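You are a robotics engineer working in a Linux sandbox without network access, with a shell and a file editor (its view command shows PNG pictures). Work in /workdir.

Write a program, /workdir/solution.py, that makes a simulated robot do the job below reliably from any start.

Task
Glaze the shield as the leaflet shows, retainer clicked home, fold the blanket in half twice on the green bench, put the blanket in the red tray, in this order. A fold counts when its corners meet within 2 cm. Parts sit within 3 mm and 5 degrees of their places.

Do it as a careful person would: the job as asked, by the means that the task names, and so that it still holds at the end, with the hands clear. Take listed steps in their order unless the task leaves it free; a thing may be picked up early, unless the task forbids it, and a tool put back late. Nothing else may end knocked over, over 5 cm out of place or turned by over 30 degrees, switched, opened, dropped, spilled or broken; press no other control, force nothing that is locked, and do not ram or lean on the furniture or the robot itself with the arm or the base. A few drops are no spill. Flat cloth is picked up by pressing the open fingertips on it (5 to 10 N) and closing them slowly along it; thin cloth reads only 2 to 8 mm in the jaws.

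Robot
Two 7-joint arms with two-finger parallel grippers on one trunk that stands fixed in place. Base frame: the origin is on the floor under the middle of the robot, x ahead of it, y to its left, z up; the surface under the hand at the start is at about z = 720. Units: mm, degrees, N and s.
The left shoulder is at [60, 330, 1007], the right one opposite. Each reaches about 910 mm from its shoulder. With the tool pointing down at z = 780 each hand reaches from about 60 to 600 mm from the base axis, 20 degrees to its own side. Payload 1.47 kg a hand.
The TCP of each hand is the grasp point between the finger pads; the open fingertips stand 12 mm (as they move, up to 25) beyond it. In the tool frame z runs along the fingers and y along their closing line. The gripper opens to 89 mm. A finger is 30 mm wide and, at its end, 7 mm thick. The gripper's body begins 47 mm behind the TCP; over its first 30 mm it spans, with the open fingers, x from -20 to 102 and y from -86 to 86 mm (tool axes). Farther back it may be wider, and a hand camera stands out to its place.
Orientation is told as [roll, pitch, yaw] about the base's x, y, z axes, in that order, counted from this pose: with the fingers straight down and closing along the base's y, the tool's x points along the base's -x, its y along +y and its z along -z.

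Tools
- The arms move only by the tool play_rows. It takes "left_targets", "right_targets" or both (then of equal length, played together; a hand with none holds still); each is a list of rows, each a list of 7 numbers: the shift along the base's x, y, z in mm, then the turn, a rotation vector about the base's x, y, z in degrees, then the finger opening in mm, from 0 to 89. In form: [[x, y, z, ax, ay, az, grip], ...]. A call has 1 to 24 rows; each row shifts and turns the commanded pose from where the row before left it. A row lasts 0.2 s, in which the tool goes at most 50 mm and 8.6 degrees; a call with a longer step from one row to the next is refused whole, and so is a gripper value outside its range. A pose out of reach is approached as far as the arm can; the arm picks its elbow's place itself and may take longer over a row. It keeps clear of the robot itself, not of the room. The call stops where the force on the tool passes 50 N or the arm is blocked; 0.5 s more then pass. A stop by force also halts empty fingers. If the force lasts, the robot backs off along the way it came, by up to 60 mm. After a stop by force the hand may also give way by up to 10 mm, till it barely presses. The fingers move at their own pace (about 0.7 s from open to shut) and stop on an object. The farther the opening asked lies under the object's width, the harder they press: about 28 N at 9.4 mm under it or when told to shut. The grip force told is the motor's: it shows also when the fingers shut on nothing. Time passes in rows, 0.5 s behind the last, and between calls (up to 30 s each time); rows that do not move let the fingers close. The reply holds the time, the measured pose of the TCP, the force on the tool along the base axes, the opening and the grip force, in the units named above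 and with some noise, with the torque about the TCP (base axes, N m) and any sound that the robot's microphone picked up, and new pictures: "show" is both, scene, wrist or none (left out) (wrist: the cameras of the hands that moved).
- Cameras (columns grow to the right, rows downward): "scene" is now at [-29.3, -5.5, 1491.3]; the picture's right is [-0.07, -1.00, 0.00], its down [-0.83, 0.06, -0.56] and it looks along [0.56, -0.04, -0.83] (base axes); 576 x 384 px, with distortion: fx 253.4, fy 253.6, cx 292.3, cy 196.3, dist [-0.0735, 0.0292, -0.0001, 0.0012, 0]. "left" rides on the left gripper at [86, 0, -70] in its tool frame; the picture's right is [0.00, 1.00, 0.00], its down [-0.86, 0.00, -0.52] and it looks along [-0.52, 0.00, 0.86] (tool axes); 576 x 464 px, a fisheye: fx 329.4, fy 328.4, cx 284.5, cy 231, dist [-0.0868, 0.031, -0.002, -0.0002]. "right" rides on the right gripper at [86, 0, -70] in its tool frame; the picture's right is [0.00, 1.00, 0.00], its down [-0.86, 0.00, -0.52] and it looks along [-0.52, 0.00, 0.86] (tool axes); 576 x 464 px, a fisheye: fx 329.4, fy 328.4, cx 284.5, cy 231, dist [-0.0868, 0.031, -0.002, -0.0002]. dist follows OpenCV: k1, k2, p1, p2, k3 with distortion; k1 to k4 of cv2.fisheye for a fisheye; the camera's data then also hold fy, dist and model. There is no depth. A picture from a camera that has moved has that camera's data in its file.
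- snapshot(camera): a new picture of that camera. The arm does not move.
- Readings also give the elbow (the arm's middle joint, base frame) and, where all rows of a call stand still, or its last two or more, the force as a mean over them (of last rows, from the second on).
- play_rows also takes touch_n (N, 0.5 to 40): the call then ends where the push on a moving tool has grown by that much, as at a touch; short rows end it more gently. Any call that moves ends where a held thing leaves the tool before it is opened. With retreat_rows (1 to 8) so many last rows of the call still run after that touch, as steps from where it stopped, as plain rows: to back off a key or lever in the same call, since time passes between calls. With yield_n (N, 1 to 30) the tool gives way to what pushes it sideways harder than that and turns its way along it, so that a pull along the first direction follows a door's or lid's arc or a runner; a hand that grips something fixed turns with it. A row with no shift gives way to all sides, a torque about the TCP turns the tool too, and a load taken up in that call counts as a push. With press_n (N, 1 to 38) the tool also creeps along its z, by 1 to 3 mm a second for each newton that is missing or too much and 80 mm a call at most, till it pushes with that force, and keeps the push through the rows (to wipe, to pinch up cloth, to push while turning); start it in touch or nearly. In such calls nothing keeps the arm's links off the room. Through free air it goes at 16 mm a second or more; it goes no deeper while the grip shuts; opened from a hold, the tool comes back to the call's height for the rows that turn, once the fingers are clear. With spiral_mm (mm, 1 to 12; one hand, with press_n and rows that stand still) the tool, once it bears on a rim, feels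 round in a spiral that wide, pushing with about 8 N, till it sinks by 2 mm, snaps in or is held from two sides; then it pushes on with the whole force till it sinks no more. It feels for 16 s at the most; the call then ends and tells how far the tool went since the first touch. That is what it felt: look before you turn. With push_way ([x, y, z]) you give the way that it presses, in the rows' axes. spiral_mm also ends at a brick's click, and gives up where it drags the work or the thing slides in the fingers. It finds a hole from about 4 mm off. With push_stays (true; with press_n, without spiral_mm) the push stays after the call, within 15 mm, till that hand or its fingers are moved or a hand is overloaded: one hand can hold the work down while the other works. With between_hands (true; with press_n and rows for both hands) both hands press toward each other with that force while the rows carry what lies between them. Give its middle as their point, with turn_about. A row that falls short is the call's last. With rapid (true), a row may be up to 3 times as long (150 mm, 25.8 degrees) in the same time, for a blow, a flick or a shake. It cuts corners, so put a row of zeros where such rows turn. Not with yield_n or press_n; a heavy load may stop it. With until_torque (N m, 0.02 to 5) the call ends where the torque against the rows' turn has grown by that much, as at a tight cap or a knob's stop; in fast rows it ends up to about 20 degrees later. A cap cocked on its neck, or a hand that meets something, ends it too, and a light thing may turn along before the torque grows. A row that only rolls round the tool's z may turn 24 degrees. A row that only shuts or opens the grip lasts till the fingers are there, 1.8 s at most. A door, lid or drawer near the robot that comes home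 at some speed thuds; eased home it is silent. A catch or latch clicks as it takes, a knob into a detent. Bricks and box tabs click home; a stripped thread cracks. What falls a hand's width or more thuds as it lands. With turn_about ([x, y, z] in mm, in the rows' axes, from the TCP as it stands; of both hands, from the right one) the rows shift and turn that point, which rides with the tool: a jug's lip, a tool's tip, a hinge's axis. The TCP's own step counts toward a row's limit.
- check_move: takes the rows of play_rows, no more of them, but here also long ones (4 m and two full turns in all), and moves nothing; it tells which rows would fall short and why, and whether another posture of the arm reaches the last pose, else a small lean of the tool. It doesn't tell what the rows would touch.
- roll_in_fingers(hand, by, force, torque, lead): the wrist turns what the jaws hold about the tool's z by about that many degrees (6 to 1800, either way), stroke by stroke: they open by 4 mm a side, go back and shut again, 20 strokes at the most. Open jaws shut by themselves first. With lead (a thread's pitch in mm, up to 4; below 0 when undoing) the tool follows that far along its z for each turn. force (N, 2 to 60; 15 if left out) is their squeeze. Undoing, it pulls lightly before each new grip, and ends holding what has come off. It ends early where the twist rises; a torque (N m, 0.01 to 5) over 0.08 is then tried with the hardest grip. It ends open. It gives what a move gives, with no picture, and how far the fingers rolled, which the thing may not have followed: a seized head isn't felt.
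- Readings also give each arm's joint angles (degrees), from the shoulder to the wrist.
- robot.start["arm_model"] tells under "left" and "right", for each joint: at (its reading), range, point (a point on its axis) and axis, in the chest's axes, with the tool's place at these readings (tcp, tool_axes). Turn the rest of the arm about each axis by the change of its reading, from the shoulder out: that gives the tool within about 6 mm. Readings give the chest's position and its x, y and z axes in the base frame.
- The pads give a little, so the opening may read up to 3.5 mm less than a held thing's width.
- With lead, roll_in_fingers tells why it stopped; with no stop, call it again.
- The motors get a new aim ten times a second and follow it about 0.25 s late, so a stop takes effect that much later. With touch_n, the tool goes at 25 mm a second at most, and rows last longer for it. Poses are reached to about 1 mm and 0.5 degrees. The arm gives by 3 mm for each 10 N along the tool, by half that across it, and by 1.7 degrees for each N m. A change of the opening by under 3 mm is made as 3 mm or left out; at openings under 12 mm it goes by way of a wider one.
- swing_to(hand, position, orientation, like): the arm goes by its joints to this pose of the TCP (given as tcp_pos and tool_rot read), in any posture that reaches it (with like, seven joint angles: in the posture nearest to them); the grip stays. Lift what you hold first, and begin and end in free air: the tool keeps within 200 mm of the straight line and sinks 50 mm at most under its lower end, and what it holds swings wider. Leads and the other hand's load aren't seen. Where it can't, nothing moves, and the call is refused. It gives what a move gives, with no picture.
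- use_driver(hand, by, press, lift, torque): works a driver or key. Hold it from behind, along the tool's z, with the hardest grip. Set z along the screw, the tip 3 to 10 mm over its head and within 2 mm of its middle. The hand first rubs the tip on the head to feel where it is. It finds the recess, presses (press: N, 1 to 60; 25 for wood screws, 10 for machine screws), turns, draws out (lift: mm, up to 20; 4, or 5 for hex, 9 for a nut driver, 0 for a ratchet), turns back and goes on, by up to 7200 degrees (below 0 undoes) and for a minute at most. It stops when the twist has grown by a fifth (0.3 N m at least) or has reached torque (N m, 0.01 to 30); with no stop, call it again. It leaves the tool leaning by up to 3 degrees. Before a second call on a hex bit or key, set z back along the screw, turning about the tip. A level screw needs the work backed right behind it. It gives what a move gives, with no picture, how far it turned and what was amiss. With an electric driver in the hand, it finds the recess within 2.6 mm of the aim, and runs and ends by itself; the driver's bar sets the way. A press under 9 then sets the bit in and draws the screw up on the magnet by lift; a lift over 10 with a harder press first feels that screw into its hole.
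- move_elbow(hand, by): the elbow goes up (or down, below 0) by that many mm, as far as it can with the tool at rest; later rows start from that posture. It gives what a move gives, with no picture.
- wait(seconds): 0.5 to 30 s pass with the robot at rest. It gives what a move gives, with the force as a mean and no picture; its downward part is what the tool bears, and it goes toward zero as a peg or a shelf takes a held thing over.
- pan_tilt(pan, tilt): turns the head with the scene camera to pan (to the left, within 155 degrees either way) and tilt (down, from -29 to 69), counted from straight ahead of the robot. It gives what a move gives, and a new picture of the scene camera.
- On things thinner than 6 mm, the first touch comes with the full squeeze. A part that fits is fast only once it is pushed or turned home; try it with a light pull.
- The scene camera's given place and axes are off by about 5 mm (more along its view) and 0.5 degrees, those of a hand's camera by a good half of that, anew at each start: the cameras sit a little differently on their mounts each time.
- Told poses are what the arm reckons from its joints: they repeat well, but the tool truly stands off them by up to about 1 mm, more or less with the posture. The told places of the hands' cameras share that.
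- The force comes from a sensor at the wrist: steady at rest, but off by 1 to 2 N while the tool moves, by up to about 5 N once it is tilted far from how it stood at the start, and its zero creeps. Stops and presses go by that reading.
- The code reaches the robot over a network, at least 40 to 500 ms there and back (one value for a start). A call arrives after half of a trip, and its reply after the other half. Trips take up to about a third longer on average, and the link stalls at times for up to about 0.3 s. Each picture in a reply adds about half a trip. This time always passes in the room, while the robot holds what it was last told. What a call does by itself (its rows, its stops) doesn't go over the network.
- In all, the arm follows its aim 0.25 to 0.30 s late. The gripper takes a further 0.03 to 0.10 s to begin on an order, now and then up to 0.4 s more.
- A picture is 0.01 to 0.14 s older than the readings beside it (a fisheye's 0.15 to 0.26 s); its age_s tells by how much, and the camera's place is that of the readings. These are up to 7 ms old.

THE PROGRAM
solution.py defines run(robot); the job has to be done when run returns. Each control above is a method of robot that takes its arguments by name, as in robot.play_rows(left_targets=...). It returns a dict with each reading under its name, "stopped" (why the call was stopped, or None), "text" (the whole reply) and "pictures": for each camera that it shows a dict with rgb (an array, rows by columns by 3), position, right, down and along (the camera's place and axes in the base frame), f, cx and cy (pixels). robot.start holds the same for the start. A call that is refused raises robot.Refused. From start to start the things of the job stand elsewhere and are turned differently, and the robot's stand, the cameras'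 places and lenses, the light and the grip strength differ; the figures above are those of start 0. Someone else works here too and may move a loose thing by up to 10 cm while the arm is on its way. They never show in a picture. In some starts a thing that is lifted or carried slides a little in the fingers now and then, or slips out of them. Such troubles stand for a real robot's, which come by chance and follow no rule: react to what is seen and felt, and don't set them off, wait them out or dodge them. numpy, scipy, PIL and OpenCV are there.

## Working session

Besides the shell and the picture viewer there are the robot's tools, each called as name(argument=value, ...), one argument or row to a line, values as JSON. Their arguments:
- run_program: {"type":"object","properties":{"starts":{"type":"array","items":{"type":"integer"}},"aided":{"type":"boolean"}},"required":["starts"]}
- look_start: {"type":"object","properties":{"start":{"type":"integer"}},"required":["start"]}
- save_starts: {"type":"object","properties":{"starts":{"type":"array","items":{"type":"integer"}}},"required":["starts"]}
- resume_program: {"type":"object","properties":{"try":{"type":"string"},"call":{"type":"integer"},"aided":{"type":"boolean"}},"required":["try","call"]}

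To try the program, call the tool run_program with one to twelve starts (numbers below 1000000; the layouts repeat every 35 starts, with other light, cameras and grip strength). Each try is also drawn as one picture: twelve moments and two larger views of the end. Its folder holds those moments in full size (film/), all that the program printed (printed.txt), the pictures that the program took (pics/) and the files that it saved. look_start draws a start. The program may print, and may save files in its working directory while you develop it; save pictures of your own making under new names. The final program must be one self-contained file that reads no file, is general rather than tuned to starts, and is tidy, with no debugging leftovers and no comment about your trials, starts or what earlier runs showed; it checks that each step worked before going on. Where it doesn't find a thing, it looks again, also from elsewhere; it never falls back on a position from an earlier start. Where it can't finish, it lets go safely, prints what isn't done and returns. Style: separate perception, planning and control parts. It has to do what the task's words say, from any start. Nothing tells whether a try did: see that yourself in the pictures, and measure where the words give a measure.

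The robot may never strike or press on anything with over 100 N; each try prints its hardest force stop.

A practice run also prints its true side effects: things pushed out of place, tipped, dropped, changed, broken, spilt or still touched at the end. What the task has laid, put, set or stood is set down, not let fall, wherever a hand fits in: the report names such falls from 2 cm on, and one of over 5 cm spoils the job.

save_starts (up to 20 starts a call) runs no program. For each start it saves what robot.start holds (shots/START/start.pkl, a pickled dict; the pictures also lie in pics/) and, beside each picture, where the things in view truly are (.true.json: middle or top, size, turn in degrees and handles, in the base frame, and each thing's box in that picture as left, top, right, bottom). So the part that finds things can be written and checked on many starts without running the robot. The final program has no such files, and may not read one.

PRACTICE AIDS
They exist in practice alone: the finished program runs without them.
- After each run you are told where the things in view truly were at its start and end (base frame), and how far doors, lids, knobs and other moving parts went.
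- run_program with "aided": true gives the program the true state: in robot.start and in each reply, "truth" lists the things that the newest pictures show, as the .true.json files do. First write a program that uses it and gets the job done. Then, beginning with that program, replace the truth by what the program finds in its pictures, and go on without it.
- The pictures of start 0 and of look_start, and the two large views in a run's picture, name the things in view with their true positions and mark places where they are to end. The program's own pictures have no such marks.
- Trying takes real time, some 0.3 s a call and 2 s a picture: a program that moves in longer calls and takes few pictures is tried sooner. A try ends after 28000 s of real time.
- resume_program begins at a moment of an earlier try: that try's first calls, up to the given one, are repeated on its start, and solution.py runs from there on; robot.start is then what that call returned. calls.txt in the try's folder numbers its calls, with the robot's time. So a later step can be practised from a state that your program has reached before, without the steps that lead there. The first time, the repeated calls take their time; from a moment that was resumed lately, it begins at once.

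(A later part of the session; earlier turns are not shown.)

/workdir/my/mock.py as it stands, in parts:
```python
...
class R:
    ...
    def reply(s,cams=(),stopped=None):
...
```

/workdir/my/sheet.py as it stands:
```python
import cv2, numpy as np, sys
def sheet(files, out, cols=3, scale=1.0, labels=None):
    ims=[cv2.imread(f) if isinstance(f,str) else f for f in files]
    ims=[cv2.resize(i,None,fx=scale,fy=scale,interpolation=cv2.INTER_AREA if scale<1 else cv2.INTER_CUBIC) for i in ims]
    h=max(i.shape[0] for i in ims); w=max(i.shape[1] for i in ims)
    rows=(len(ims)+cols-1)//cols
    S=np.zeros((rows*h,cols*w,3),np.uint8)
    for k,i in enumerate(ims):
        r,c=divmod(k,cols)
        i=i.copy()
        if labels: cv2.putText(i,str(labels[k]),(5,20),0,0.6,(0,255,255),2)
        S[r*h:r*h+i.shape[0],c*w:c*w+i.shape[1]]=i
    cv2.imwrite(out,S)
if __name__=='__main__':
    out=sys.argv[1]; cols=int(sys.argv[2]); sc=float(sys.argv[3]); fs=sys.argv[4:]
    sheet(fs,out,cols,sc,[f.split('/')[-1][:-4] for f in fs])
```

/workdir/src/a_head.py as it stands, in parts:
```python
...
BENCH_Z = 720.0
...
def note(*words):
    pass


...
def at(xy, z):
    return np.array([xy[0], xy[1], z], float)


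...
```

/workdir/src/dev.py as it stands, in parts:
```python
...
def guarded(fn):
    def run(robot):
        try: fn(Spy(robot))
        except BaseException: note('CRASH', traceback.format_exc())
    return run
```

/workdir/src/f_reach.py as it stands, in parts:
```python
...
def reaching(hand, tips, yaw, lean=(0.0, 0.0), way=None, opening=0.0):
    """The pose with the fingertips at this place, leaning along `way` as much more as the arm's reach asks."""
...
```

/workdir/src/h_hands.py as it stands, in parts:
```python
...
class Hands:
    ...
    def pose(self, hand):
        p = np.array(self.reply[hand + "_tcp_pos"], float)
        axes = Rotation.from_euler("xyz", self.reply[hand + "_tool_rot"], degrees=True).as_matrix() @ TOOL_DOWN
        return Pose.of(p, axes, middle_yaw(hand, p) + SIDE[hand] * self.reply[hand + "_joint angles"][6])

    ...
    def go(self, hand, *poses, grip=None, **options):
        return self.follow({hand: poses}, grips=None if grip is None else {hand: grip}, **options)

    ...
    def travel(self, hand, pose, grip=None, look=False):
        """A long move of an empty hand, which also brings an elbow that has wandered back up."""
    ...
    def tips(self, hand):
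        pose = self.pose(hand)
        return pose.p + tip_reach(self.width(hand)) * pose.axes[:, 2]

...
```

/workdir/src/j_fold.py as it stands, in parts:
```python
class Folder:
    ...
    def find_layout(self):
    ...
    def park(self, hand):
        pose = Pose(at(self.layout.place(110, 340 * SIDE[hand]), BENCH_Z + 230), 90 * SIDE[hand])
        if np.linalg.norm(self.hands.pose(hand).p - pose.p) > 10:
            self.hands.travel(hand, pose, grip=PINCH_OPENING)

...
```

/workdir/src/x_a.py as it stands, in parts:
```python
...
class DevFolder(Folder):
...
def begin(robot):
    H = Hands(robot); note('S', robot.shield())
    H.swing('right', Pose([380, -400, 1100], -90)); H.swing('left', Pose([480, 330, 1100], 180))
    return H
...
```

```bash
cd /workdir; for s in 0 7; do echo == $s; grep -v '^together None' runs/016_start$s/log.txt | cut -c1-175; done
```

```text
== 0
S [656. 315.]
VAR 56 30
layout Layout(front=np.float64(284.51915070873156), left=np.float64(200.42745100814696), right=np.float64(-282.572548991853), tray=array([ 572.5, -428.1]))
## survey call 12 t 26.80 w 42 [[621, -40, 721], [708, -153, 722], [467, -163, 721], [516, -3, 721]] [142, 241, 167, 111, 197, 243] [243.8 213.5] 0.73
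pinch [('left', [539.0, -25.0, 743.0], [0.0, 0.0], 2.9)]
pinch [('right', [437.0, -207.0, 743.0], [0.0, 0.0], 3.2)]
stretched 438.62
## survey call 31 t 88.60 w 408 [[491, -76, 721], [648, -274, 730], [430, -20, 721], [647, 165, 746]] [252, 334, 285, 287, 82, 439] [375.  342.9] 0.55
end 0.00
pinch [('right', [460.0, -24.0, 743.0], [0.0, 0.0], 0.0)]
pinch [('right', [452.0, -23.0, 743.0], [0.0, 0.0], 0.6)]
pinch [('right', [438.0, -15.0, 743.0], [0.0, 0.0], 0.0)]
pinch [('right', [534.0, -230.0, 743.0], [0.0, 0.0], 2.9)]
stretched 440.21
## survey call 67 t 175.10 w 791 [[538, -90, 721], [668, -237, 728], [468, -56, 721], [649, 163, 744]] [196, 269, 284, 276, 77, 400] [388.1 291.9] 0.55
end 0.00
pinch [('right', [500.0, -57.0, 743.0], [0.0, 0.0], 0.0)]
pinch [('right', [486.0, -57.0, 743.0], [0.0, 0.0], 1.9)]
together stopped in row 6 (left hand): the force on the tool changed by as much [2.9, 1.9]
stretched 313.15
## survey call 86 t 218.50 w 976 [[377, 52, 724], [365, -220, 742], [628, -207, 744], [684, 70, 742]] [272, 263, 282, 307, 360, 431] [367.9 352.1] 0.82
end 296.45
pinch [('left', [489.0, 48.0, 743.0], [0.0, 0.0], 1.3)]
pinch [('left', [478.0, 39.0, 743.0], [0.0, 0.0], 3.2)]
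together stopped in row 9 (right hand): the force on the tool changed by as muc [3.2, 1.9]
stretched 324.83
## survey call 119 t 287.90 w 1429 [[527, 129, 725], [443, -28, 744], [634, -213, 751], [608, 29, 751]] [178, 265, 243, 128, 358, 174] [388.7 256. ] 0.62
end 0.00
pinch [('left', [561.0, 147.0, 743.0], [0.0, 0.0], 3.5)]
stretched 438.79
## survey call 131 t 324.40 w 1643 [[658, 138, 762], [491, -22, 744], [626, -262, 721], [660, -20, 749]] [231, 275, 244, 158, 401, 169] [442.8 238.1] 0.53
end 0.00
pinch [('right', [520.0, -196.0, 743.0], [0.0, 0.0], 2.6)]
stretched 439.80
CRASH Traceback (most recent call last):
  File "solution.py", line 1695, in run
    try: fn(Spy(robot))
         ~~^^^^^^^^^^^^
  File "solution.py", line 1763, in experiment
    F.first_fold(F.flatten())
                 ~~~~~~~~~^^
  File "solution.py", line 1564, in flatten
    end, laid = self.spread(), False
                ~~~~~~~~~~~^^
  File "solution.py", line 1478, in spread
    self.spy("turn")
    ~~~~~~~~^^^^^^^^
  File "solution.py", line 1721, in spy
    if time.time() - T0 > s.LIMIT: raise Trouble('time')
                                   ^^^^^^^^^^^^^^^^^^^^^
<run_path>.Trouble: time

== 7
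S [706. 315.]
VAR 44 15
layout Layout(front=np.float64(334.8774333755697), left=np.float64(203.80008973059137), right=np.float64(-285.19991026940863), tray=array([ 625.9, -430.7]))
## survey call 12 t 24.30 w 39 [[570, -38, 721], [660, -133, 721], [426, -156, 721], [463, 32, 722]] [130, 235, 191, 127, 186, 256] [276.3 255.1] 0.71
pinch [('right', [446.0, -201.0, 743.0], [0.0, 0.0], 2.3)]
pinch [('left', [586.0, 83.0, 743.0], [0.0, 0.0], 2.9)]
together stopped in row 12 (left hand): the force on the tool changed by as muc [2.9, 2.3]
stretched 409.87
## survey call 30 t 80.50 w 396 [[716, 98, 728], [482, -39, 721], [690, -195, 726], [581, -82, 722]] [271, 260, 157, 225, 294, 107] [411.9 281.4] 0.58
end 0.00
pinch [('left', [515.0, -42.0, 743.0], [0.0, 0.0], 2.9)]
together stopped in row 9 (right hand): the force on the tool changed by as muc [2.9, 2.3]
stretched 338.52
## survey call 41 t 109.20 w 564 [[397, 88, 721], [701, 122, 744], [663, -211, 721], [479, -274, 739]] [305, 335, 194, 371, 400, 453] [412.5 349.3] 0.86
end 397.78
## survey call 55 t 131.70 w 604 [[397, 88, 721], [761, 136, 746], [663, -211, 721], [481, -273, 743]] [367, 360, 192, 370, 400, 495] [407.4 382.9] 0.82
## survey call 56 t 133.40 w 607 [[397, 88, 721], [761, 136, 746], [663, -211, 721], [481, -273, 743]] [367, 360, 192, 370, 400, 495] [402.3 385.2] 0.83
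pinch [('left', [426.0, 71.0, 743.0], [0.0, 0.0], 2.1)]
pinch [('right', [589.0, -169.0, 743.0], [0.0, 0.0], 3.1)]
together stopped in row 13 (left hand): the force on the tool changed by as muc [2.1, 2.9]
stretched 435.10
## survey call 75 t 180.30 w 769 [[707, 169, 747], [496, -11, 721], [714, -278, 760], [569, -111, 725]] [277, 344, 221, 312, 447, 123] [512.2 282.3] 0.55
end 0.00
pinch [('right', [530.0, -12.0, 743.0], [0.0, 0.0], 2.3)]
together stopped in row 10 (right hand): the force on the tool changed by as mu [2.1, 2.3]
stretched 326.25
## survey call 87 t 214.10 w 903 [[719, 130, 727], [697, -198, 738], [417, -275, 727], [389, 110, 721]] [328, 290, 386, 330, 505, 435] [413.3 358. ] 0.90
end 398.97
pinch [('left', [443.0, 96.0, 743.0], [0.0, 0.0], 2.3), ('right', [466.0, -268.0, 743.0], [0.0, 0.0], 30.4)]
pinch [('right', [466.0, -268.0, 743.0], [0.0, 0.0], 0.0)]
pinch [('right', [602.0, -197.0, 743.0], [0.0, 0.0], 2.9)]
stretched 439.08
## survey call 118 t 286.60 w 1318 [[536, -48, 721], [648, -182, 721], [498, -87, 721], [697, 188, 721]] [174, 177, 339, 285, 54, 373] [379.4 195.7] 0.64
end 0.00
pinch [('right', [527.0, -83.0, 743.0], [0.0, 0.0], 2.3)]
together stopped in row 3 (right hand): the force on the tool changed by as muc [2.3, 2.1]
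stretched 306.46
## survey call 129 t 313.90 w 1473 [[427, 3, 724], [405, -213, 721], [695, -198, 744], [761, 78, 724]] [217, 290, 283, 342, 335, 459] [368.9 367. ] 0.82
end 301.80
pinch [('left', [605.0, 74.0, 743.0], [0.0, 0.0], 2.1)]
together stopped in row 12 (left hand): the force on the tool changed by as muc [1.6, 2.1]
stretched 395.09
## survey call 155 t 360.90 w 1725 [[572, 209, 734], [457, -155, 721], [695, -239, 738], [624, 72, 722]] [381, 252, 319, 146, 464, 281] [433.2 312.5] 0.76
end 0.00
pinch [('left', [489.0, -142.0, 743.0], [0.0, 0.0], 2.9)]
together stopped in row 13 (left hand): the force on the tool changed by as muc [2.9, 2.3]
stretched 333.18
CRASH Traceback (most recent call last):
  File "solution.py", line 1695, in run
    try: fn(Spy(robot))
         ~~^^^^^^^^^^^^
  File "solution.py", line 1763, in experiment
    F.first_fold(F.flatten())
                 ~~~~~~~~~^^
  File "solution.py", line 1564, in flatten
    end, laid = self.spread(), False
                ~~~~~~~~~~~^^
  File "solution.py", line 1478, in spread
    self.spy("turn")
    ~~~~~~~~^^^^^^^^
  File "solution.py", line 1721, in spy
    if time.time() - T0 > s.LIMIT: raise Trouble('time')
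                                   ^^^^^^^^^^^^^^^^^^^^^
<run_path>.Trouble: time
```

```bash
cd /workdir; for s in 2 3 6 13 15 16 17 21 30 31; do echo == $s; grep -E '^(square|IRON|LENIENT|## swept|CRASH|end)' runs/016_start$s/log.txt | cut -c1-150; done
```

```text
== 2
end 0.00
end 0.00
end 397.19
## swept call 73 t 174.20 w 771 [[331, 258, 636], [636, 249, 734], [640, -135, 721], [337, -129, 638]] [305, 384, 303, 387, 499, 481]
IRON 0
## swept call 77 t 182.80 w 785 [[331, 258, 636], [636, 249, 734], [640, -135, 721], [337, -129, 638]] [305, 384, 303, 387, 499, 481]
IRON 0
## swept call 81 t 191.30 w 801 [[331, 258, 636], [636, 249, 734], [639, -135, 721], [337, -129, 638]] [305, 384, 302, 387, 499, 481]
IRON 22
## swept call 86 t 203.30 w 830 [[331, 258, 636], [636, 249, 733], [639, -135, 721], [337, -129, 638]] [305, 384, 302, 387, 499, 481]
## swept call 97 t 225.20 w 872 [[341, 257, 721], [732, 250, 734], [736, -138, 721], [341, -131, 724]] [391, 388, 395, 388, 558, 545]
square [394.6 400.3 397.5 395.8] [3.5 5.  5.  4.9]
== 3
end 0.00
end 389.11
## swept call 61 t 154.90 w 687 [[586, -139, 724], [274, -136, 633], [272, 252, 633], [583, 247, 728]] [312, 388, 311, 386, 501, 492]
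## swept call 72 t 175.30 w 721 [[685, -139, 724], [293, -140, 722], [286, 246, 721], [676, 248, 728]] [392, 386, 390, 387, 554, 545]
square [388.6 395.  393.4 392.5] [3.1 2.8 8.3 4.1]
== 6
end 0.00
end 394.17
## swept call 62 t 139.70 w 627 [[278, 204, 623], [286, -185, 622], [580, -182, 722], [577, 207, 733]] [389, 294, 389, 299, 490, 488]
IRON 0
## swept call 66 t 146.70 w 638 [[278, 204, 623], [286, -185, 622], [581, -181, 722], [577, 207, 733]] [389, 295, 388, 299, 489, 488]
IRON 0
## swept call 70 t 152.20 w 648 [[278, 204, 623], [286, -185, 622], [581, -181, 722], [577, 207, 733]] [389, 295, 388, 299, 489, 488]
IRON 22
## swept call 75 t 164.30 w 670 [[278, 204, 623], [286, -185, 622], [581, -182, 721], [577, 207, 733]] [389, 295, 389, 299, 490, 488]
## swept call 86 t 184.30 w 711 [[282, 201, 723], [286, -186, 721], [679, -184, 721], [670, 208, 733]] [387, 393, 392, 388, 553, 550]
square [394.6 397.4 396.8 398.1] [3.4 2.4 2.4 3.8]
== 13
end 0.00
end 381.92
## swept call 61 t 172.40 w 705 [[384, 208, 712], [386, -144, 675], [698, -185, 723], [693, 203, 731]] [352, 314, 388, 309, 503, 463]
IRON 0
## swept call 65 t 179.90 w 722 [[384, 208, 712], [386, -144, 675], [698, -185, 723], [693, 203, 731]] [352, 314, 388, 309, 503, 463]
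IRON 0
## swept call 69 t 188.90 w 736 [[384, 208, 712], [386, -144, 675], [698, -185, 723], [693, 202, 731]] [352, 314, 387, 309, 503, 462]
IRON 22
## swept call 74 t 203.20 w 772 [[384, 208, 712], [386, -144, 675], [697, -185, 722], [693, 203, 731]] [352, 313, 388, 309, 502, 463]
## swept call 85 t 228.90 w 829 [[380, 181, 721], [386, -188, 721], [772, -210, 722], [769, 177, 731]] [369, 386, 387, 389, 553, 529]
square [387.9 391.9 388.7 363. ] [1.8 7.5 5.6 3.7]
square [390.4 386.6 338.  306.7] [7.3 5.7 0.9 1.5]
## swept call 121 t 314.10 w 1170 [[674, 227, 721], [695, -165, 721], [383, -185, 639], [383, 194, 622]] [392, 312, 379, 292, 504, 475]
## swept call 132 t 337.40 w 1235 [[759, 230, 721], [797, -162, 721], [405, -199, 721], [370, 174, 714]] [393, 393, 374, 393, 556, 543]
square [378.1 395.3 387.2 389.6] [ 5.   3.3  4.2 10.6]
== 15
end 0.00
end 397.84
## swept call 67 t 168.00 w 725 [[384, 158, 637], [688, 157, 731], [689, -223, 726], [379, -225, 638]] [304, 380, 310, 383, 488, 491]
IRON 0
## swept call 71 t 175.10 w 736 [[384, 158, 637], [688, 157, 731], [690, -223, 726], [379, -225, 638]] [304, 380, 311, 383, 488, 491]
IRON 0
## swept call 75 t 182.80 w 750 [[384, 158, 637], [688, 157, 731], [690, -223, 726], [379, -225, 638]] [304, 380, 311, 383, 488, 491]
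IRON 22
## swept call 80 t 196.40 w 781 [[384, 158, 637], [688, 158, 731], [690, -223, 726], [379, -225, 638]] [304, 381, 311, 383, 488, 492]
## swept call 91 t 220.20 w 826 [[387, 150, 721], [776, 162, 731], [788, -223, 726], [397, -234, 722]] [389, 385, 391, 384, 547, 548]
square [388.8 391.4 392.1 393.4] [2.2 3.8 2.3 3.2]
== 16
end 0.00
end 416.14
square [263.4 301.3 357.5 361.3] [6.1 1.2 2.1 0.9]
end 0.00
end 0.00
end 0.00
CRASH Traceback (most recent call last):
== 17
end 0.00
end 287.94
end 388.09
## swept call 72 t 173.00 w 750 [[329, -282, 609], [329, 95, 625], [629, 89, 721], [611, -300, 732]] [377, 300, 389, 282, 477, 485]
IRON 0
## swept call 76 t 180.50 w 763 [[329, -282, 609], [329, 96, 625], [629, 89, 721], [611, -300, 732]] [378, 300, 389, 282, 477, 486]
IRON 0
## swept call 80 t 185.90 w 775 [[330, -281, 608], [329, 96, 625], [629, 89, 721], [611, -301, 732]] [377, 300, 390, 281, 475, 486]
IRON 22
## swept call 85 t 197.90 w 804 [[332, -280, 607], [329, 96, 625], [629, 88, 721], [611, -301, 732]] [376, 300, 389, 279, 472, 486]
## swept call 96 t 219.40 w 847 [[320, -280, 711], [335, 103, 721], [725, 88, 721], [707, -301, 732]] [383, 390, 389, 387, 547, 549]
square [388.  398.4 395.6 397.7] [5.3 5.3 8.4 3.6]
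== 21
end 0.00
end 0.00
end 386.30
## swept call 73 t 231.60 w 1011 [[381, -133, 622], [617, -69, 721], [678, 261, 730], [380, 255, 623]] [244, 335, 298, 388, 493, 401]
## swept call 84 t 258.90 w 1094 [[386, -134, 721], [716, -67, 721], [775, 263, 730], [383, 251, 721]] [336, 335, 392, 385, 555, 460]
square [387.3 393.9 396.6 393.1] [ 3.1  2.1  3.8 47.1]
LENIENT
== 30
end 0.00
end 0.00
end 399.80
## swept call 78 t 198.40 w 862 [[640, 284, 721], [688, -92, 724], [379, -85, 636], [373, 303, 654]] [379, 309, 388, 267, 451, 505]
## swept call 89 t 223.20 w 907 [[736, 283, 722], [782, -93, 724], [391, -82, 721], [410, 304, 721]] [378, 391, 386, 326, 502, 544]
square [387.7 391.8 350.3 393.1] [ 5.1  2.2  2.9 11. ]
square [395.8 393.8 335.6 343.5] [9.3 6.6 3.5 1.1]
## swept call 125 t 306.20 w 1181 [[372, 303, 641], [368, -76, 639], [694, -88, 721], [695, 307, 723]] [379, 326, 395, 323, 506, 503]
## swept call 136 t 330.40 w 1250 [[394, 300, 722], [396, -82, 722], [792, -88, 721], [788, 308, 723]] [382, 396, 396, 394, 555, 552]
square [390.  399.9 391.1 395.1] [6.5 4.3 5.8 4.1]
== 31
end 0.00
end 0.00
end 312.83
end 0.00
end 391.82
## swept call 123 t 344.60 w 1560 [[335, -88, 623], [333, 301, 625], [629, 306, 721], [628, -84, 726]] [389, 296, 390, 293, 491, 485]
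## swept call 134 t 371.20 w 1621 [[339, -91, 721], [333, 295, 728], [722, 308, 721], [728, -83, 727]] [386, 389, 391, 389, 553, 546]
square [389.3 395.4 396.7 393.8] [4.4 2.4 8.7 5.7]
```

```bash
cd /workdir; for s in 3 15 17 30; do echo == $s; awk '/## placed/{n++} n>=1' runs/016_start$s/log.txt | grep -v '^together None' | grep -v '^pinch' | cut -c1-200; done
```

```text
== 3
## placed call 88 t 210.50 w 817 [[316, -139, 721], [312, -136, 724], [312, 255, 724], [320, 252, 721]] [5, 391, 8, 391, 394, 388] [488. 236. 731.] [ 487. -130.  730.]
## survey call 92 t 217.30 w 833 [[316, -139, 721], [312, -136, 724], [311, 255, 724], [320, 252, 721]] [5, 391, 9, 391, 394, 388] [402.1 203.9] 0.97
## gripped call 99 t 235.40 w 891 [[317, -126, 721], [312, -123, 724], [312, 235, 724], [320, 232, 721]] [5, 358, 8, 358, 361, 355]
## gripped call 104 t 248.70 w 945 [[316, -110, 721], [311, -106, 724], [312, 216, 724], [320, 214, 721]] [6, 322, 8, 324, 326, 320]
## lifted call 106 t 252.40 w 967 [[419, 244, 751], [419, 234, 753], [412, 253, 750], [420, 249, 752]] [10, 20, 8, 5, 11, 15] [589. 242. 917.] [425. 242. 917.]
## placed call 108 t 257.40 w 1003 [[415, 72, 721], [413, 62, 721], [412, 82, 726], [417, 76, 722]] [10, 20, 7, 4, 10, 14] [592. -77. 733.] [425. -77. 734.]
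## survey call 112 t 267.10 w 1035 [[415, 81, 721], [412, 72, 721], [412, 90, 726], [416, 85, 721]] [9, 18, 6, 4, 9, 13] [205.7 205.1] 0.97
TOP 738.00 [[412.0, 90.0, 726.0], [414.0, -107.0, 738.0], [611.0, -105.0, 735.0], [609.0, 91.0, 727.0]]
tray Patch(centre=array([ 554.4, -312.5]), axis=array([0., 1.]), size=array([267., 267.]), fill=np.float64(0.7707364586478161))
scoop 32.97 [510.8 -72. ]
scooped 723.63 11.60
## gripped call 119 t 282.10 w 1105 [[413, 89, 722], [410, 80, 721], [410, 94, 729], [415, 92, 723]] [9, 14, 5, 3, 5, 13]
## lifted call 121 t 285.80 w 1143 [[448, -71, 724], [446, -81, 721], [442, -85, 731], [450, -67, 724]] [10, 5, 19, 4, 15, 14] [393. 393. 927.] [ 563. -182.  819.]
## placed call 123 t 290.10 w 1186 [[464, -203, 729], [460, -212, 725], [449, -227, 735], [468, -200, 730]] [9, 18, 33, 5, 28, 14] [393. 393. 927.] [ 555. -389.  735.]
## end call 126 t 295.80 w 1217 [[464, -203, 729], [460, -212, 725], [449, -227, 735], [468, -200, 730]] [9, 18, 33, 5, 28, 14]
== 15
## placed call 107 t 253.00 w 910 [[413, 158, 726], [418, 156, 723], [418, -235, 721], [411, -233, 723]] [5, 391, 7, 391, 393, 389] [590. 143. 730.] [ 590. -223.  730.]
## survey call 111 t 260.50 w 926 [[413, 158, 726], [418, 156, 723], [418, -235, 721], [411, -233, 723]] [5, 391, 7, 391, 393, 389] [405. 204.] 0.97
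## gripped call 119 t 281.90 w 1045 [[411, 138, 726], [416, 136, 723], [420, -223, 721], [413, -222, 723]] [5, 359, 7, 360, 361, 358]
## gripped call 124 t 295.40 w 1190 [[410, 120, 726], [415, 118, 723], [419, -205, 721], [413, -204, 723]] [5, 323, 6, 324, 325, 322]
## lifted call 126 t 301.10 w 1240 [[470, 153, 751], [476, 147, 750], [478, 145, 750], [474, 138, 750]] [8, 2, 8, 15, 11, 9] [654. 150. 916.] [488. 150. 916.]
## placed call 128 t 306.50 w 1303 [[466, -15, 729], [470, -18, 725], [472, -23, 723], [468, -29, 721]] [5, 5, 7, 14, 10, 11] [ 655. -171.  733.] [ 492. -170.  735.]
## survey call 132 t 316.90 w 1349 [[462, -9, 730], [466, -12, 725], [469, -17, 722], [465, -23, 721]] [5, 5, 7, 14, 10, 11] [208.3 205.9] 0.96
TOP 737.00 [[462.0, -9.0, 730.0], [473.0, -205.0, 737.0], [668.0, -196.0, 736.0], [661.0, -1.0, 728.0]]
tray Patch(centre=array([ 677.6, -420.5]), axis=array([-1. ,  0.1]), size=array([269.8, 269.2]), fill=np.float64(0.9130810843153565))
scoop 35.54 [ 572.5 -165.6]
scooped 725.30 11.60
## gripped call 138 t 331.70 w 1412 [[460, -4, 731], [462, -3, 725], [465, -8, 722], [461, -14, 721]] [2, 5, 7, 10, 6, 11]
## lifted call 140 t 336.30 w 1445 [[560, -216, 729], [562, -204, 724], [566, -208, 722], [564, -215, 721]] [12, 5, 7, 4, 10, 11] [494. 300. 928.] [ 708. -292.  819.]
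## placed call 142 t 340.90 w 1482 [[574, -327, 736], [591, -307, 728], [592, -310, 726], [589, -314, 725]] [26, 3, 5, 19, 24, 7] [494. 300. 928.] [ 673. -497.  735.]
## end call 145 t 346.70 w 1502 [[574, -327, 736], [591, -307, 728], [592, -310, 726], [589, -314, 725]] [26, 3, 5, 19, 24, 7]
== 17
## placed call 112 t 256.80 w 951 [[366, -285, 721], [368, 107, 723], [371, 108, 721], [372, -287, 721]] [392, 3, 395, 6, 393, 394] [543.  89. 730.] [ 542. -278.  730.]
## survey call 116 t 263.10 w 966 [[366, -285, 721], [367, 107, 723], [371, 108, 721], [372, -287, 721]] [392, 4, 395, 6, 393, 394] [402.2 205.4] 0.96
## gripped call 124 t 283.60 w 1100 [[369, -276, 721], [366, 85, 723], [370, 86, 721], [374, -277, 721]] [361, 4, 363, 5, 362, 362]
## gripped call 129 t 292.70 w 1189 [[368, -258, 721], [368, 67, 723], [371, 68, 721], [373, -259, 721]] [325, 3, 327, 5, 326, 326]
## lifted call 131 t 296.20 w 1226 [[462, 90, 748], [466, 111, 746], [471, 106, 745], [472, 103, 747]] [21, 7, 3, 16, 18, 10] [646.  95. 912.] [479.  95. 912.]
## placed call 133 t 301.50 w 1286 [[464, -86, 722], [470, -64, 729], [471, -69, 725], [471, -76, 721]] [22, 5, 7, 12, 18, 12] [ 647. -225.  732.] [ 480. -225.  735.]
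## survey call 137 t 316.10 w 1360 [[462, -81, 722], [467, -61, 730], [468, -64, 726], [469, -71, 721]] [20, 3, 7, 12, 18, 10] [207. 207.] 0.96
TOP 741.00 [[467.0, -61.0, 730.0], [463.0, -259.0, 724.0], [658.0, -258.0, 721.0], [662.0, -64.0, 726.0]]
tray Patch(centre=array([ 604.7, -461.3]), axis=array([-1.,  0.]), size=array([267., 264.]), fill=np.float64(0.860189462159338))
scoop 37.23 [ 563.5 -219.7]
scooped 723.87 12.70
## gripped call 143 t 328.40 w 1412 [[461, -68, 722], [467, -58, 731], [468, -51, 729], [468, -58, 722]] [11, 7, 7, 12, 18, 1]
## lifted call 145 t 331.90 w 1442 [[494, -230, 722], [498, -232, 732], [500, -212, 732], [500, -219, 725]] [4, 20, 7, 12, 18, 13] [447. 245. 927.] [ 612. -331.  819.]
## placed call 147 t 336.00 w 1476 [[512, -357, 726], [509, -373, 734], [520, -344, 739], [520, -348, 734]] [16, 31, 4, 12, 15, 27] [447. 245. 927.] [ 605. -537.  735.]
## end call 150 t 340.90 w 1492 [[512, -357, 726], [509, -373, 734], [521, -344, 739], [520, -348, 734]] [16, 31, 4, 12, 15, 27]
== 30
## placed call 152 t 368.80 w 1401 [[416, 304, 724], [413, -82, 725], [417, -89, 721], [419, 307, 721]] [386, 8, 396, 4, 393, 389] [590. 292. 731.] [590. -73. 730.]
## survey call 156 t 377.00 w 1420 [[416, 304, 724], [413, -82, 725], [417, -89, 721], [419, 307, 721]] [386, 8, 396, 4, 393, 389] [402.  203.9] 0.96
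## gripped call 163 t 395.80 w 1530 [[415, 286, 724], [415, -71, 725], [419, -78, 721], [419, 289, 721]] [357, 8, 367, 5, 364, 360]
## gripped call 168 t 414.10 w 1651 [[413, 267, 724], [415, -53, 725], [419, -60, 721], [416, 271, 721]] [320, 8, 331, 5, 327, 324]
## lifted call 170 t 419.60 w 1690 [[472, 288, 758], [474, 262, 754], [474, 276, 749], [475, 277, 750]] [26, 14, 1, 11, 12, 15] [654. 270. 916.] [489. 270. 918.]
## placed call 172 t 424.80 w 1733 [[472, 135, 728], [471, 121, 721], [472, 133, 723], [473, 134, 724]] [14, 12, 1, 1, 2, 13] [655. -21. 733.] [490. -21. 733.]
## survey call 176 t 435.10 w 1769 [[472, 141, 729], [472, 129, 721], [473, 140, 723], [474, 141, 724]] [12, 11, 1, 2, 1, 12] [207.1 205.5] 0.96
TOP 738.00 [[472.0, 141.0, 729.0], [475.0, -52.0, 738.0], [672.0, -48.0, 736.0], [668.0, 149.0, 723.0]]
tray Patch(centre=array([ 663.2, -261.4]), axis=array([0., 1.]), size=array([267., 267.]), fill=np.float64(0.8689563371865756))
scoop 37.32 [575.  -16.1]
scooped 724.06 13.60
## gripped call 183 t 452.60 w 1822 [[471, 146, 729], [470, 136, 721], [471, 147, 723], [472, 148, 724]] [10, 11, 1, 2, 1, 12]
## lifted call 185 t 456.90 w 1848 [[546, -46, 730], [547, -55, 721], [545, -44, 723], [546, -44, 725]] [9, 11, 1, 2, 2, 11] [494. 448. 928.] [ 680. -131.  818.]
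## placed call 187 t 461.60 w 1881 [[568, -170, 733], [568, -163, 725], [568, -157, 727], [568, -168, 728]] [7, 6, 11, 2, 13, 5] [494. 448. 928.] [ 663. -337.  735.]
## end call 190 t 467.40 w 1901 [[568, -171, 732], [568, -163, 725], [568, -158, 727], [568, -168, 728]] [8, 5, 10, 3, 13, 5]
```

```bash
cd /workdir; for s in 3 15 17 30; do ls runs/016_start$s/v/*.png | tail -14 | xargs -n1 basename | tr '\n' ' '; echo; done; python3 -c "import mujoco" ; pip list 2>/dev/null | head -40; nproc; which gcc g++ cc clang
```

```text
108_scene.png 112_left.png 114_right.png 115_right.png 119_left.png 119_right.png 119_scene.png 121_left.png 121_right.png 121_scene.png 123_left.png 123_right.png 123_scene.png 126_right.png 
128_scene.png 132_right.png 133_right.png 134_right.png 138_left.png 138_right.png 138_scene.png 140_left.png 140_right.png 140_scene.png 142_left.png 142_right.png 142_scene.png 145_right.png 
133_scene.png 137_right.png 138_right.png 139_right.png 143_left.png 143_right.png 143_scene.png 145_left.png 145_right.png 145_scene.png 147_left.png 147_right.png 147_scene.png 150_right.png 
172_scene.png 176_left.png 178_right.png 179_right.png 183_left.png 183_right.png 183_scene.png 185_left.png 185_right.png 185_scene.png 187_left.png 187_right.png 187_scene.png 190_right.png 
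2which: no gcc in (/usr/local/sbin:/usr/local/bin:/usr/sbin:/usr/bin:/sbin:/bin)
which: no g++ in (/usr/local/sbin:/usr/local/bin:/usr/sbin:/usr/bin:/sbin:/bin)
which: no cc in (/usr/local/sbin:/usr/local/bin:/usr/sbin:/usr/bin:/sbin:/bin)
which: no clang in (/usr/local/sbin:/usr/local/bin:/usr/sbin:/usr/bin:/sbin:/bin)
```

```bash
cd /workdir; python3 my/sheet.py my/a.png 3 0.8 runs/016_start3/v/115_right.png runs/016_start3/v/126_right.png runs/016_start15/v/145_right.png runs/016_start17/v/150_right.png runs/016_start30/v/190_right.png runs/016_start30/v/176_left.png
```

```text
(no output)
```

View /workdir/my/a.png

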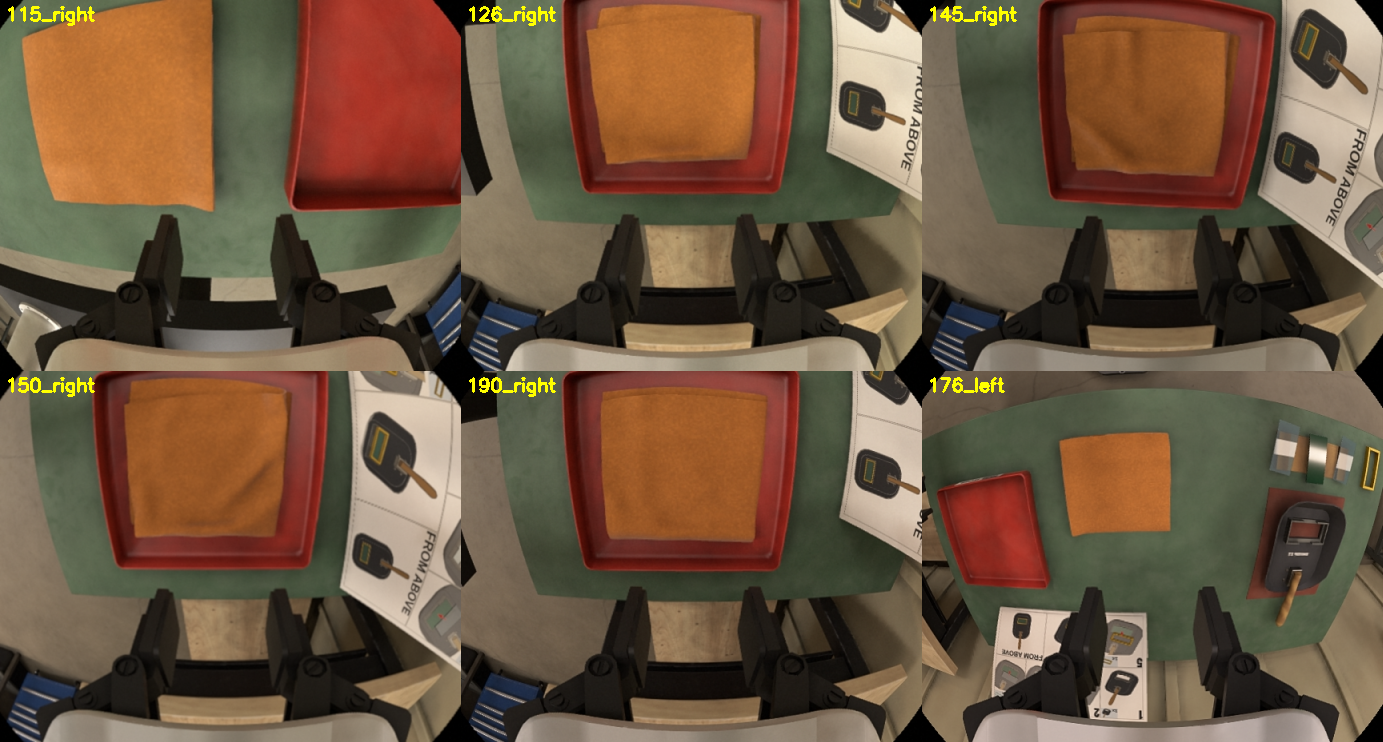

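```bash
cd /workdir; python3 - <<'E'
import cv2,numpy as np
rows=[]
for s,fs in ((3,(119,121,123)),(17,(143,145,147)),(30,(183,185,187))):
    r=[]
    for f in fs:
        im=cv2.imread(f'runs/016_start{s}/v/{f:03d}_right.png')[170:400,150:440]
        r.append(cv2.resize(im,None,fx=1.5,fy=1.5))
    rows.append(np.hstack(r))
cv2.imwrite('my/a.png',np.vstack(rows))
E
```

```text
(no output)
```

View /workdir/my/a.png

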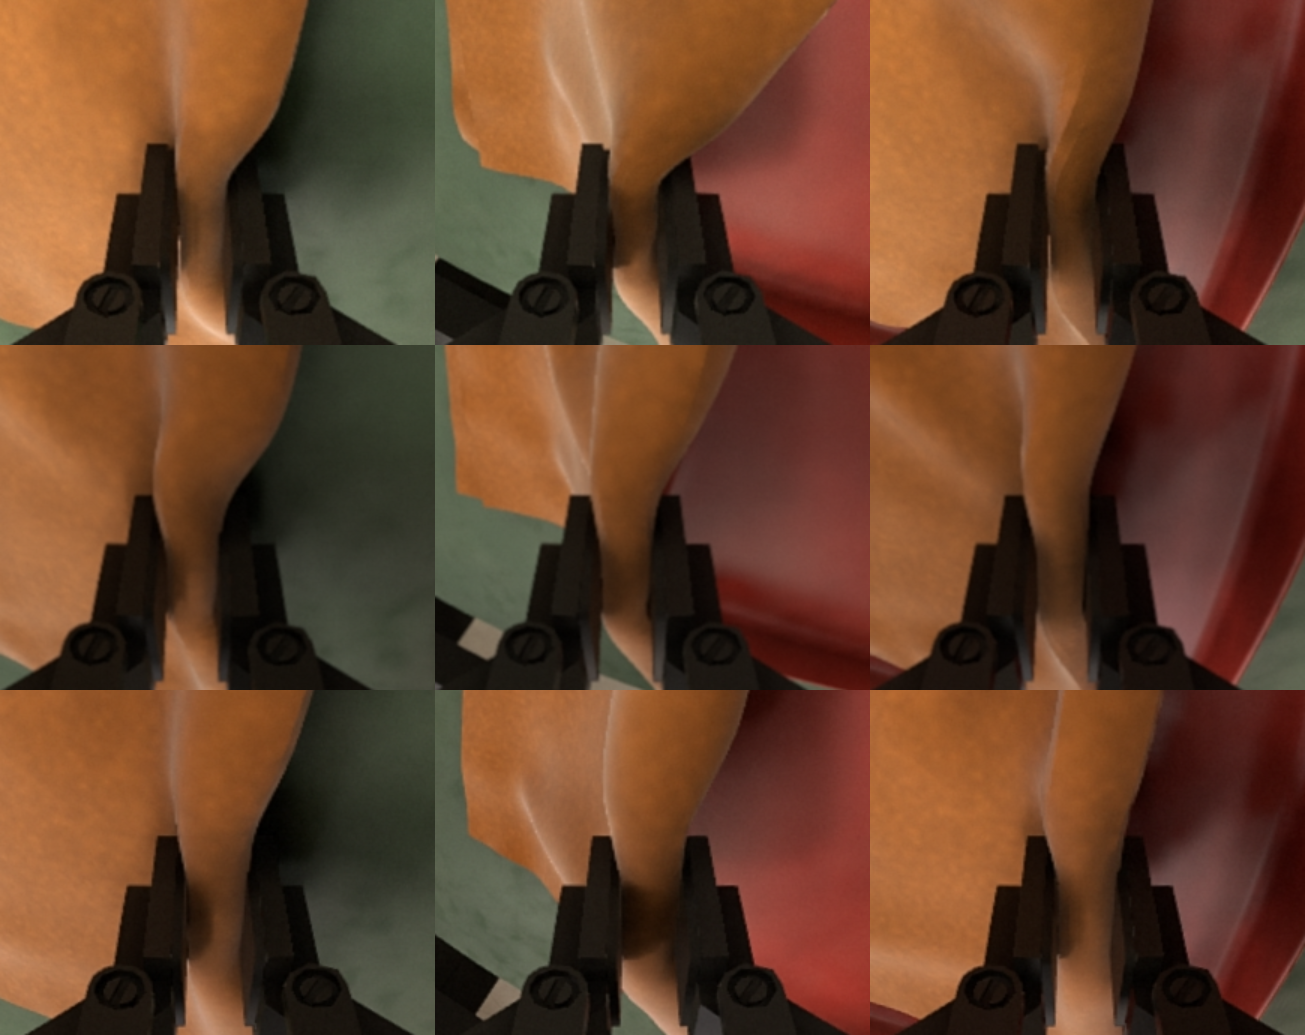

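```bash
cd /workdir; for s in 2 13 21 31 3 15 17 30 6; do echo == $s $(grep VAR runs/016_start$s/log.txt); awk '/## placed/{n++} n==1' runs/016_start$s/log.txt | grep -v '^together None' | grep -v '^## placed' | sed -e 's/call [0-9]* t [0-9.]* w [0-9]*//' -e 's/, \[0.0, 0.0\]//g' | cut -c1-150; done
```

```text
== 2 VAR 44 40
## survey  [[361, 266, 721], [365, 259, 721], [366, -134, 721], [362, -127, 725]] [8, 393, 8, 393, 400, 386] [403.5 207. ] 0.96
pinch [('left', [542.0, 66.0, 743.0], 3.6), ('right', [373.0, 66.0, 743.0], 2.4)]
## gripped  [[362, 249, 722], [368, 246, 721], [366, -118, 721], [362, -111, 725]] [6, 364, 8, 360, 367, 357]
pinch [('left', [542.0, 66.0, 743.0], 5.3), ('right', [373.0, 66.0, 743.0], 4.1)]
## gripped  [[360, 231, 721], [375, 238, 721], [370, -107, 721], [363, -96, 725]] [16, 345, 13, 327, 338, 334]
pinch [('left', [542.0, 66.0, 743.0], 3.6), ('right', [373.0, 66.0, 743.0], 4.1)]
## gripped  [[360, 216, 721], [376, 224, 721], [372, -93, 721], [365, -81, 725]] [17, 317, 13, 297, 309, 305]
pinch [('left', [542.0, 66.0, 743.0], 4.3), ('right', [373.0, 66.0, 743.0], 4.3)]
## gripped  [[361, 200, 721], [378, 211, 721], [375, -82, 721], [366, -65, 725]] [20, 293, 19, 265, 282, 276]
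## lifted  [[453, 264, 762], [474, 259, 745], [474, 250, 737], [465, 255, 757]] [21, 9, 10, 15, 25, 9] [642. 252. 893.] [473. 252. 893.]
== 13 VAR 56 15
## survey  [[420, 210, 721], [417, -182, 721], [414, -185, 722], [418, 202, 724]] [392, 4, 387, 8, 395, 384] [394.4 200. ] 0.97
pinch [('left', [594.0, 6.0, 743.0], 4.3), ('right', [432.0, 6.0, 743.0], 2.7)]
## gripped  [[425, 195, 721], [423, -177, 721], [417, -172, 722], [423, 186, 724]] [372, 7, 358, 9, 367, 363]
pinch [('left', [594.0, 6.0, 743.0], 4.3), ('right', [432.0, 6.0, 743.0], 3.5)]
## gripped  [[434, 185, 721], [429, -166, 721], [417, -155, 722], [428, 169, 723]] [351, 16, 324, 17, 340, 335]
pinch [('left', [594.0, 6.0, 743.0], 4.1), ('right', [432.0, 6.0, 743.0], 4.3)]
## gripped  [[443, 181, 721], [444, -167, 721], [430, -155, 722], [436, 164, 723]] [348, 18, 319, 18, 336, 331]
## lifted  [[506, 183, 721], [519, 186, 721], [499, 192, 734], [497, 204, 739]] [13, 20, 12, 22, 11, 28] [652. 194. 898.] [492. 194. 898.]
== 21 VAR 56 30
## survey  [[419, -137, 723], [390, -134, 721], [390, 258, 721], [418, 252, 723]] [29, 392, 28, 389, 396, 387] [400.5 219. ] 0.97
pinch [('left', [575.0, 65.0, 743.0], 5.2), ('right', [394.0, 65.0, 743.0], 2.3)]
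## gripped  [[419, -117, 723], [390, -113, 721], [389, 244, 721], [416, 238, 723]] [29, 357, 27, 355, 362, 351]
pinch [('left', [575.0, 65.0, 743.0], 4.9), ('right', [394.0, 65.0, 743.0], 2.3)]
## gripped  [[420, -100, 723], [389, -97, 721], [390, 229, 721], [421, 224, 723]] [31, 326, 31, 324, 330, 322]
pinch [('left', [575.0, 65.0, 743.0], 4.3), ('right', [394.0, 65.0, 743.0], 12.8)]
## gripped  [[424, -88, 723], [393, -85, 721], [394, 218, 721], [424, 212, 723]] [31, 303, 30, 300, 307, 298]
pinch [('left', [575.0, 65.0, 743.0], 6.1), ('right', [394.0, 65.0, 743.0], 6.7)]
## gripped  [[424, -85, 723], [392, -81, 721], [402, 212, 721], [435, 207, 723]] [32, 293, 33, 292, 297, 291]
## lifted  [[527, 240, 729], [481, 242, 738], [491, 251, 740], [537, 263, 734]] [46, 13, 47, 25, 37, 59] [662. 255. 888.] [482. 255. 888.]
== 31 VAR 44 15
## survey  [[371, -91, 721], [368, 300, 729], [381, 305, 721], [386, -88, 721]] [391, 13, 393, 15, 396, 388] [406.6 204.1] 0.96
pinch [('left', [547.0, 106.0, 743.0], 5.2), ('right', [381.0, 104.0, 743.0], 2.5)]
## gripped  [[373, -79, 721], [372, 282, 728], [391, 294, 722], [390, -81, 721]] [361, 22, 375, 17, 373, 363]
pinch [('left', [547.0, 106.0, 743.0], 4.0), ('right', [381.0, 104.0, 743.0], 4.0)]
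## gripped  [[374, -62, 721], [372, 266, 728], [392, 280, 724], [395, -69, 721]] [328, 24, 349, 22, 342, 335]
pinch [('left', [547.0, 106.0, 743.0], 6.0), ('right', [381.0, 104.0, 743.0], 4.0)]
## gripped  [[374, -46, 721], [370, 251, 728], [390, 265, 724], [395, -54, 721]] [297, 24, 319, 22, 311, 306]
pinch [('left', [547.0, 106.0, 743.0], 4.5), ('right', [381.0, 104.0, 743.0], 4.0)]
## gripped  [[375, -44, 721], [369, 245, 728], [388, 260, 724], [397, -53, 721]] [289, 24, 313, 23, 304, 299]
## lifted  [[459, 270, 744], [457, 277, 750], [475, 282, 731], [482, 268, 729]] [7, 18, 15, 23, 20, 26] [638. 270. 893.] [472. 271. 893.]
== 3 VAR 44 30
## survey  [[316, -139, 721], [312, -136, 724], [311, 255, 724], [320, 252, 721]] [5, 391, 9, 391, 394, 388] [402.1 203.9] 0.97
pinch [('left', [490.0, 51.0, 743.0], 4.4), ('right', [324.0, 52.0, 743.0], 6.8)]
## gripped  [[317, -126, 721], [312, -123, 724], [312, 235, 724], [320, 232, 721]] [5, 358, 8, 358, 361, 355]
pinch [('left', [490.0, 51.0, 743.0], 4.4), ('right', [324.0, 52.0, 743.0], 5.2)]
## gripped  [[316, -110, 721], [311, -106, 724], [312, 216, 724], [320, 214, 721]] [6, 322, 8, 324, 326, 320]
## lifted  [[419, 244, 751], [419, 234, 753], [412, 253, 750], [420, 249, 752]] [10, 20, 8, 5, 11, 15] [589. 242. 917.] [425. 242. 917.]
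== 15 VAR 44 30
## survey  [[413, 158, 726], [418, 156, 723], [418, -235, 721], [411, -233, 723]] [5, 391, 7, 391, 393, 389] [405. 204.] 0.97
pinch [('left', [595.0, -43.0, 743.0], 5.2), ('right', [429.0, -43.0, 743.0], 6.8)]
## gripped  [[411, 138, 726], [416, 136, 723], [420, -223, 721], [413, -222, 723]] [5, 359, 7, 360, 361, 358]
pinch [('left', [595.0, -43.0, 743.0], 4.8), ('right', [429.0, -43.0, 743.0], 4.8)]
## gripped  [[410, 120, 726], [415, 118, 723], [419, -205, 721], [413, -204, 723]] [5, 323, 6, 324, 325, 322]
## lifted  [[470, 153, 751], [476, 147, 750], [478, 145, 750], [474, 138, 750]] [8, 2, 8, 15, 11, 9] [654. 150. 916.] [488. 150. 916.]
== 17 VAR 56 40
## survey  [[366, -285, 721], [367, 107, 723], [371, 108, 721], [372, -287, 721]] [392, 4, 395, 6, 393, 394] [402.2 205.4] 0.96
pinch [('left', [549.0, -94.0, 743.0], 5.5), ('right', [382.0, -95.0, 743.0], 8.0)]
## gripped  [[369, -276, 721], [366, 85, 723], [370, 86, 721], [374, -277, 721]] [361, 4, 363, 5, 362, 362]
pinch [('left', [549.0, -94.0, 743.0], 4.0), ('right', [382.0, -95.0, 743.0], 5.5)]
## gripped  [[368, -258, 721], [368, 67, 723], [371, 68, 721], [373, -259, 721]] [325, 3, 327, 5, 326, 326]
## lifted  [[462, 90, 748], [466, 111, 746], [471, 106, 745], [472, 103, 747]] [21, 7, 3, 16, 18, 10] [646.  95. 912.] [479.  95. 912.]
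== 30 VAR 44 30
## survey  [[416, 304, 724], [413, -82, 725], [417, -89, 721], [419, 307, 721]] [386, 8, 396, 4, 393, 389] [402.  203.9] 0.96
pinch [('left', [595.0, 108.0, 743.0], 6.0), ('right', [429.0, 107.0, 743.0], 7.2)]
## gripped  [[415, 286, 724], [415, -71, 725], [419, -78, 721], [419, 289, 721]] [357, 8, 367, 5, 364, 360]
pinch [('left', [595.0, 108.0, 743.0], 5.6), ('right', [429.0, 107.0, 743.0], 6.0)]
## gripped  [[413, 267, 724], [415, -53, 725], [419, -60, 721], [416, 271, 721]] [320, 8, 331, 5, 327, 324]
## lifted  [[472, 288, 758], [474, 262, 754], [474, 276, 749], [475, 277, 750]] [26, 14, 1, 11, 12, 15] [654. 270. 916.] [489. 270. 918.]
== 6 VAR 44 30
## survey  [[323, 210, 725], [304, -182, 723], [309, -198, 721], [293, 195, 722]] [392, 16, 393, 33, 408, 377] [414.  214.5] 0.94
pinch [('left', [478.0, 9.0, 743.0], 4.3), ('right', [302.0, 9.0, 743.0], 0.3)]
```

```bash
cd /workdir
cat > src/x_17.py <<'E'

def hem_pose(hand, place, height, opening, lean, yaw, way=np.array([1.0, 0.0])):
    rise = np.radians(lean)
    return reaching(hand, at(place, BENCH_Z + height) + opening / 2 * at(way * np.cos(rise), np.sin(rise)), yaw, lean * way, opening=opening)
def experiment(robot):
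    H = begin(robot); F = DevFolder(H); F.find_layout(); L = F.layout; F.park('left')
    for yaw in (-270, -90):
      for y in (-200, -100, 0, 100):
        for lean in (45, 60):
            p = hem_pose('right', (L.front - 40, y), 70, 80, lean, yaw)
            st = H.travel('right', p, grip=80); a = H.pose('right')
            q = hem_pose('right', (L.front - 40, y), -32, 80, lean, yaw)
            ok = np.linalg.norm(a.p - p.p) < 8
            st2 = H.go('right', q, step=25) if ok else 'skip'; b = H.pose('right')
            note(yaw, y, lean, np.linalg.norm(a.p - p.p), a.lean, st and st[:60], '|', np.linalg.norm(b.p - q.p), b.lean, st2 and st2[:60], np.round(H.reply['right_joint angles']).astype(int), H.reply['right_elbow'])
            if ok and y == -200 and yaw == -270:
                st = H.go('right', hem_pose('right', (L.front + 12, y), -14, 80, lean, yaw), step=6, touch_n=2, show='both')
                b = H.pose('right'); r = np.radians(lean); note('touch', st and st[:50], H.tips('right') - 40 * np.array([np.cos(r), 0, np.sin(r)]), L.front)
                H.go('right', q)
            H.go('right', p)
run = guarded(experiment)
E
cat mk.sh; ./mk.sh x_17
```

```text
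#!/bin/bash
# mk.sh experiment : builds a development solution
cd /workdir/src; cat a_head.py b_cam.py e_parts.py d_outline.py f_reach.py g_glplan.py g_clplan.py h_hands.py i_glaze.py j_fold.py dev.py x_a.py $1.py > ../solution.py
cd ..; python3 -c "import ast;ast.parse(open('solution.py').read())"
```

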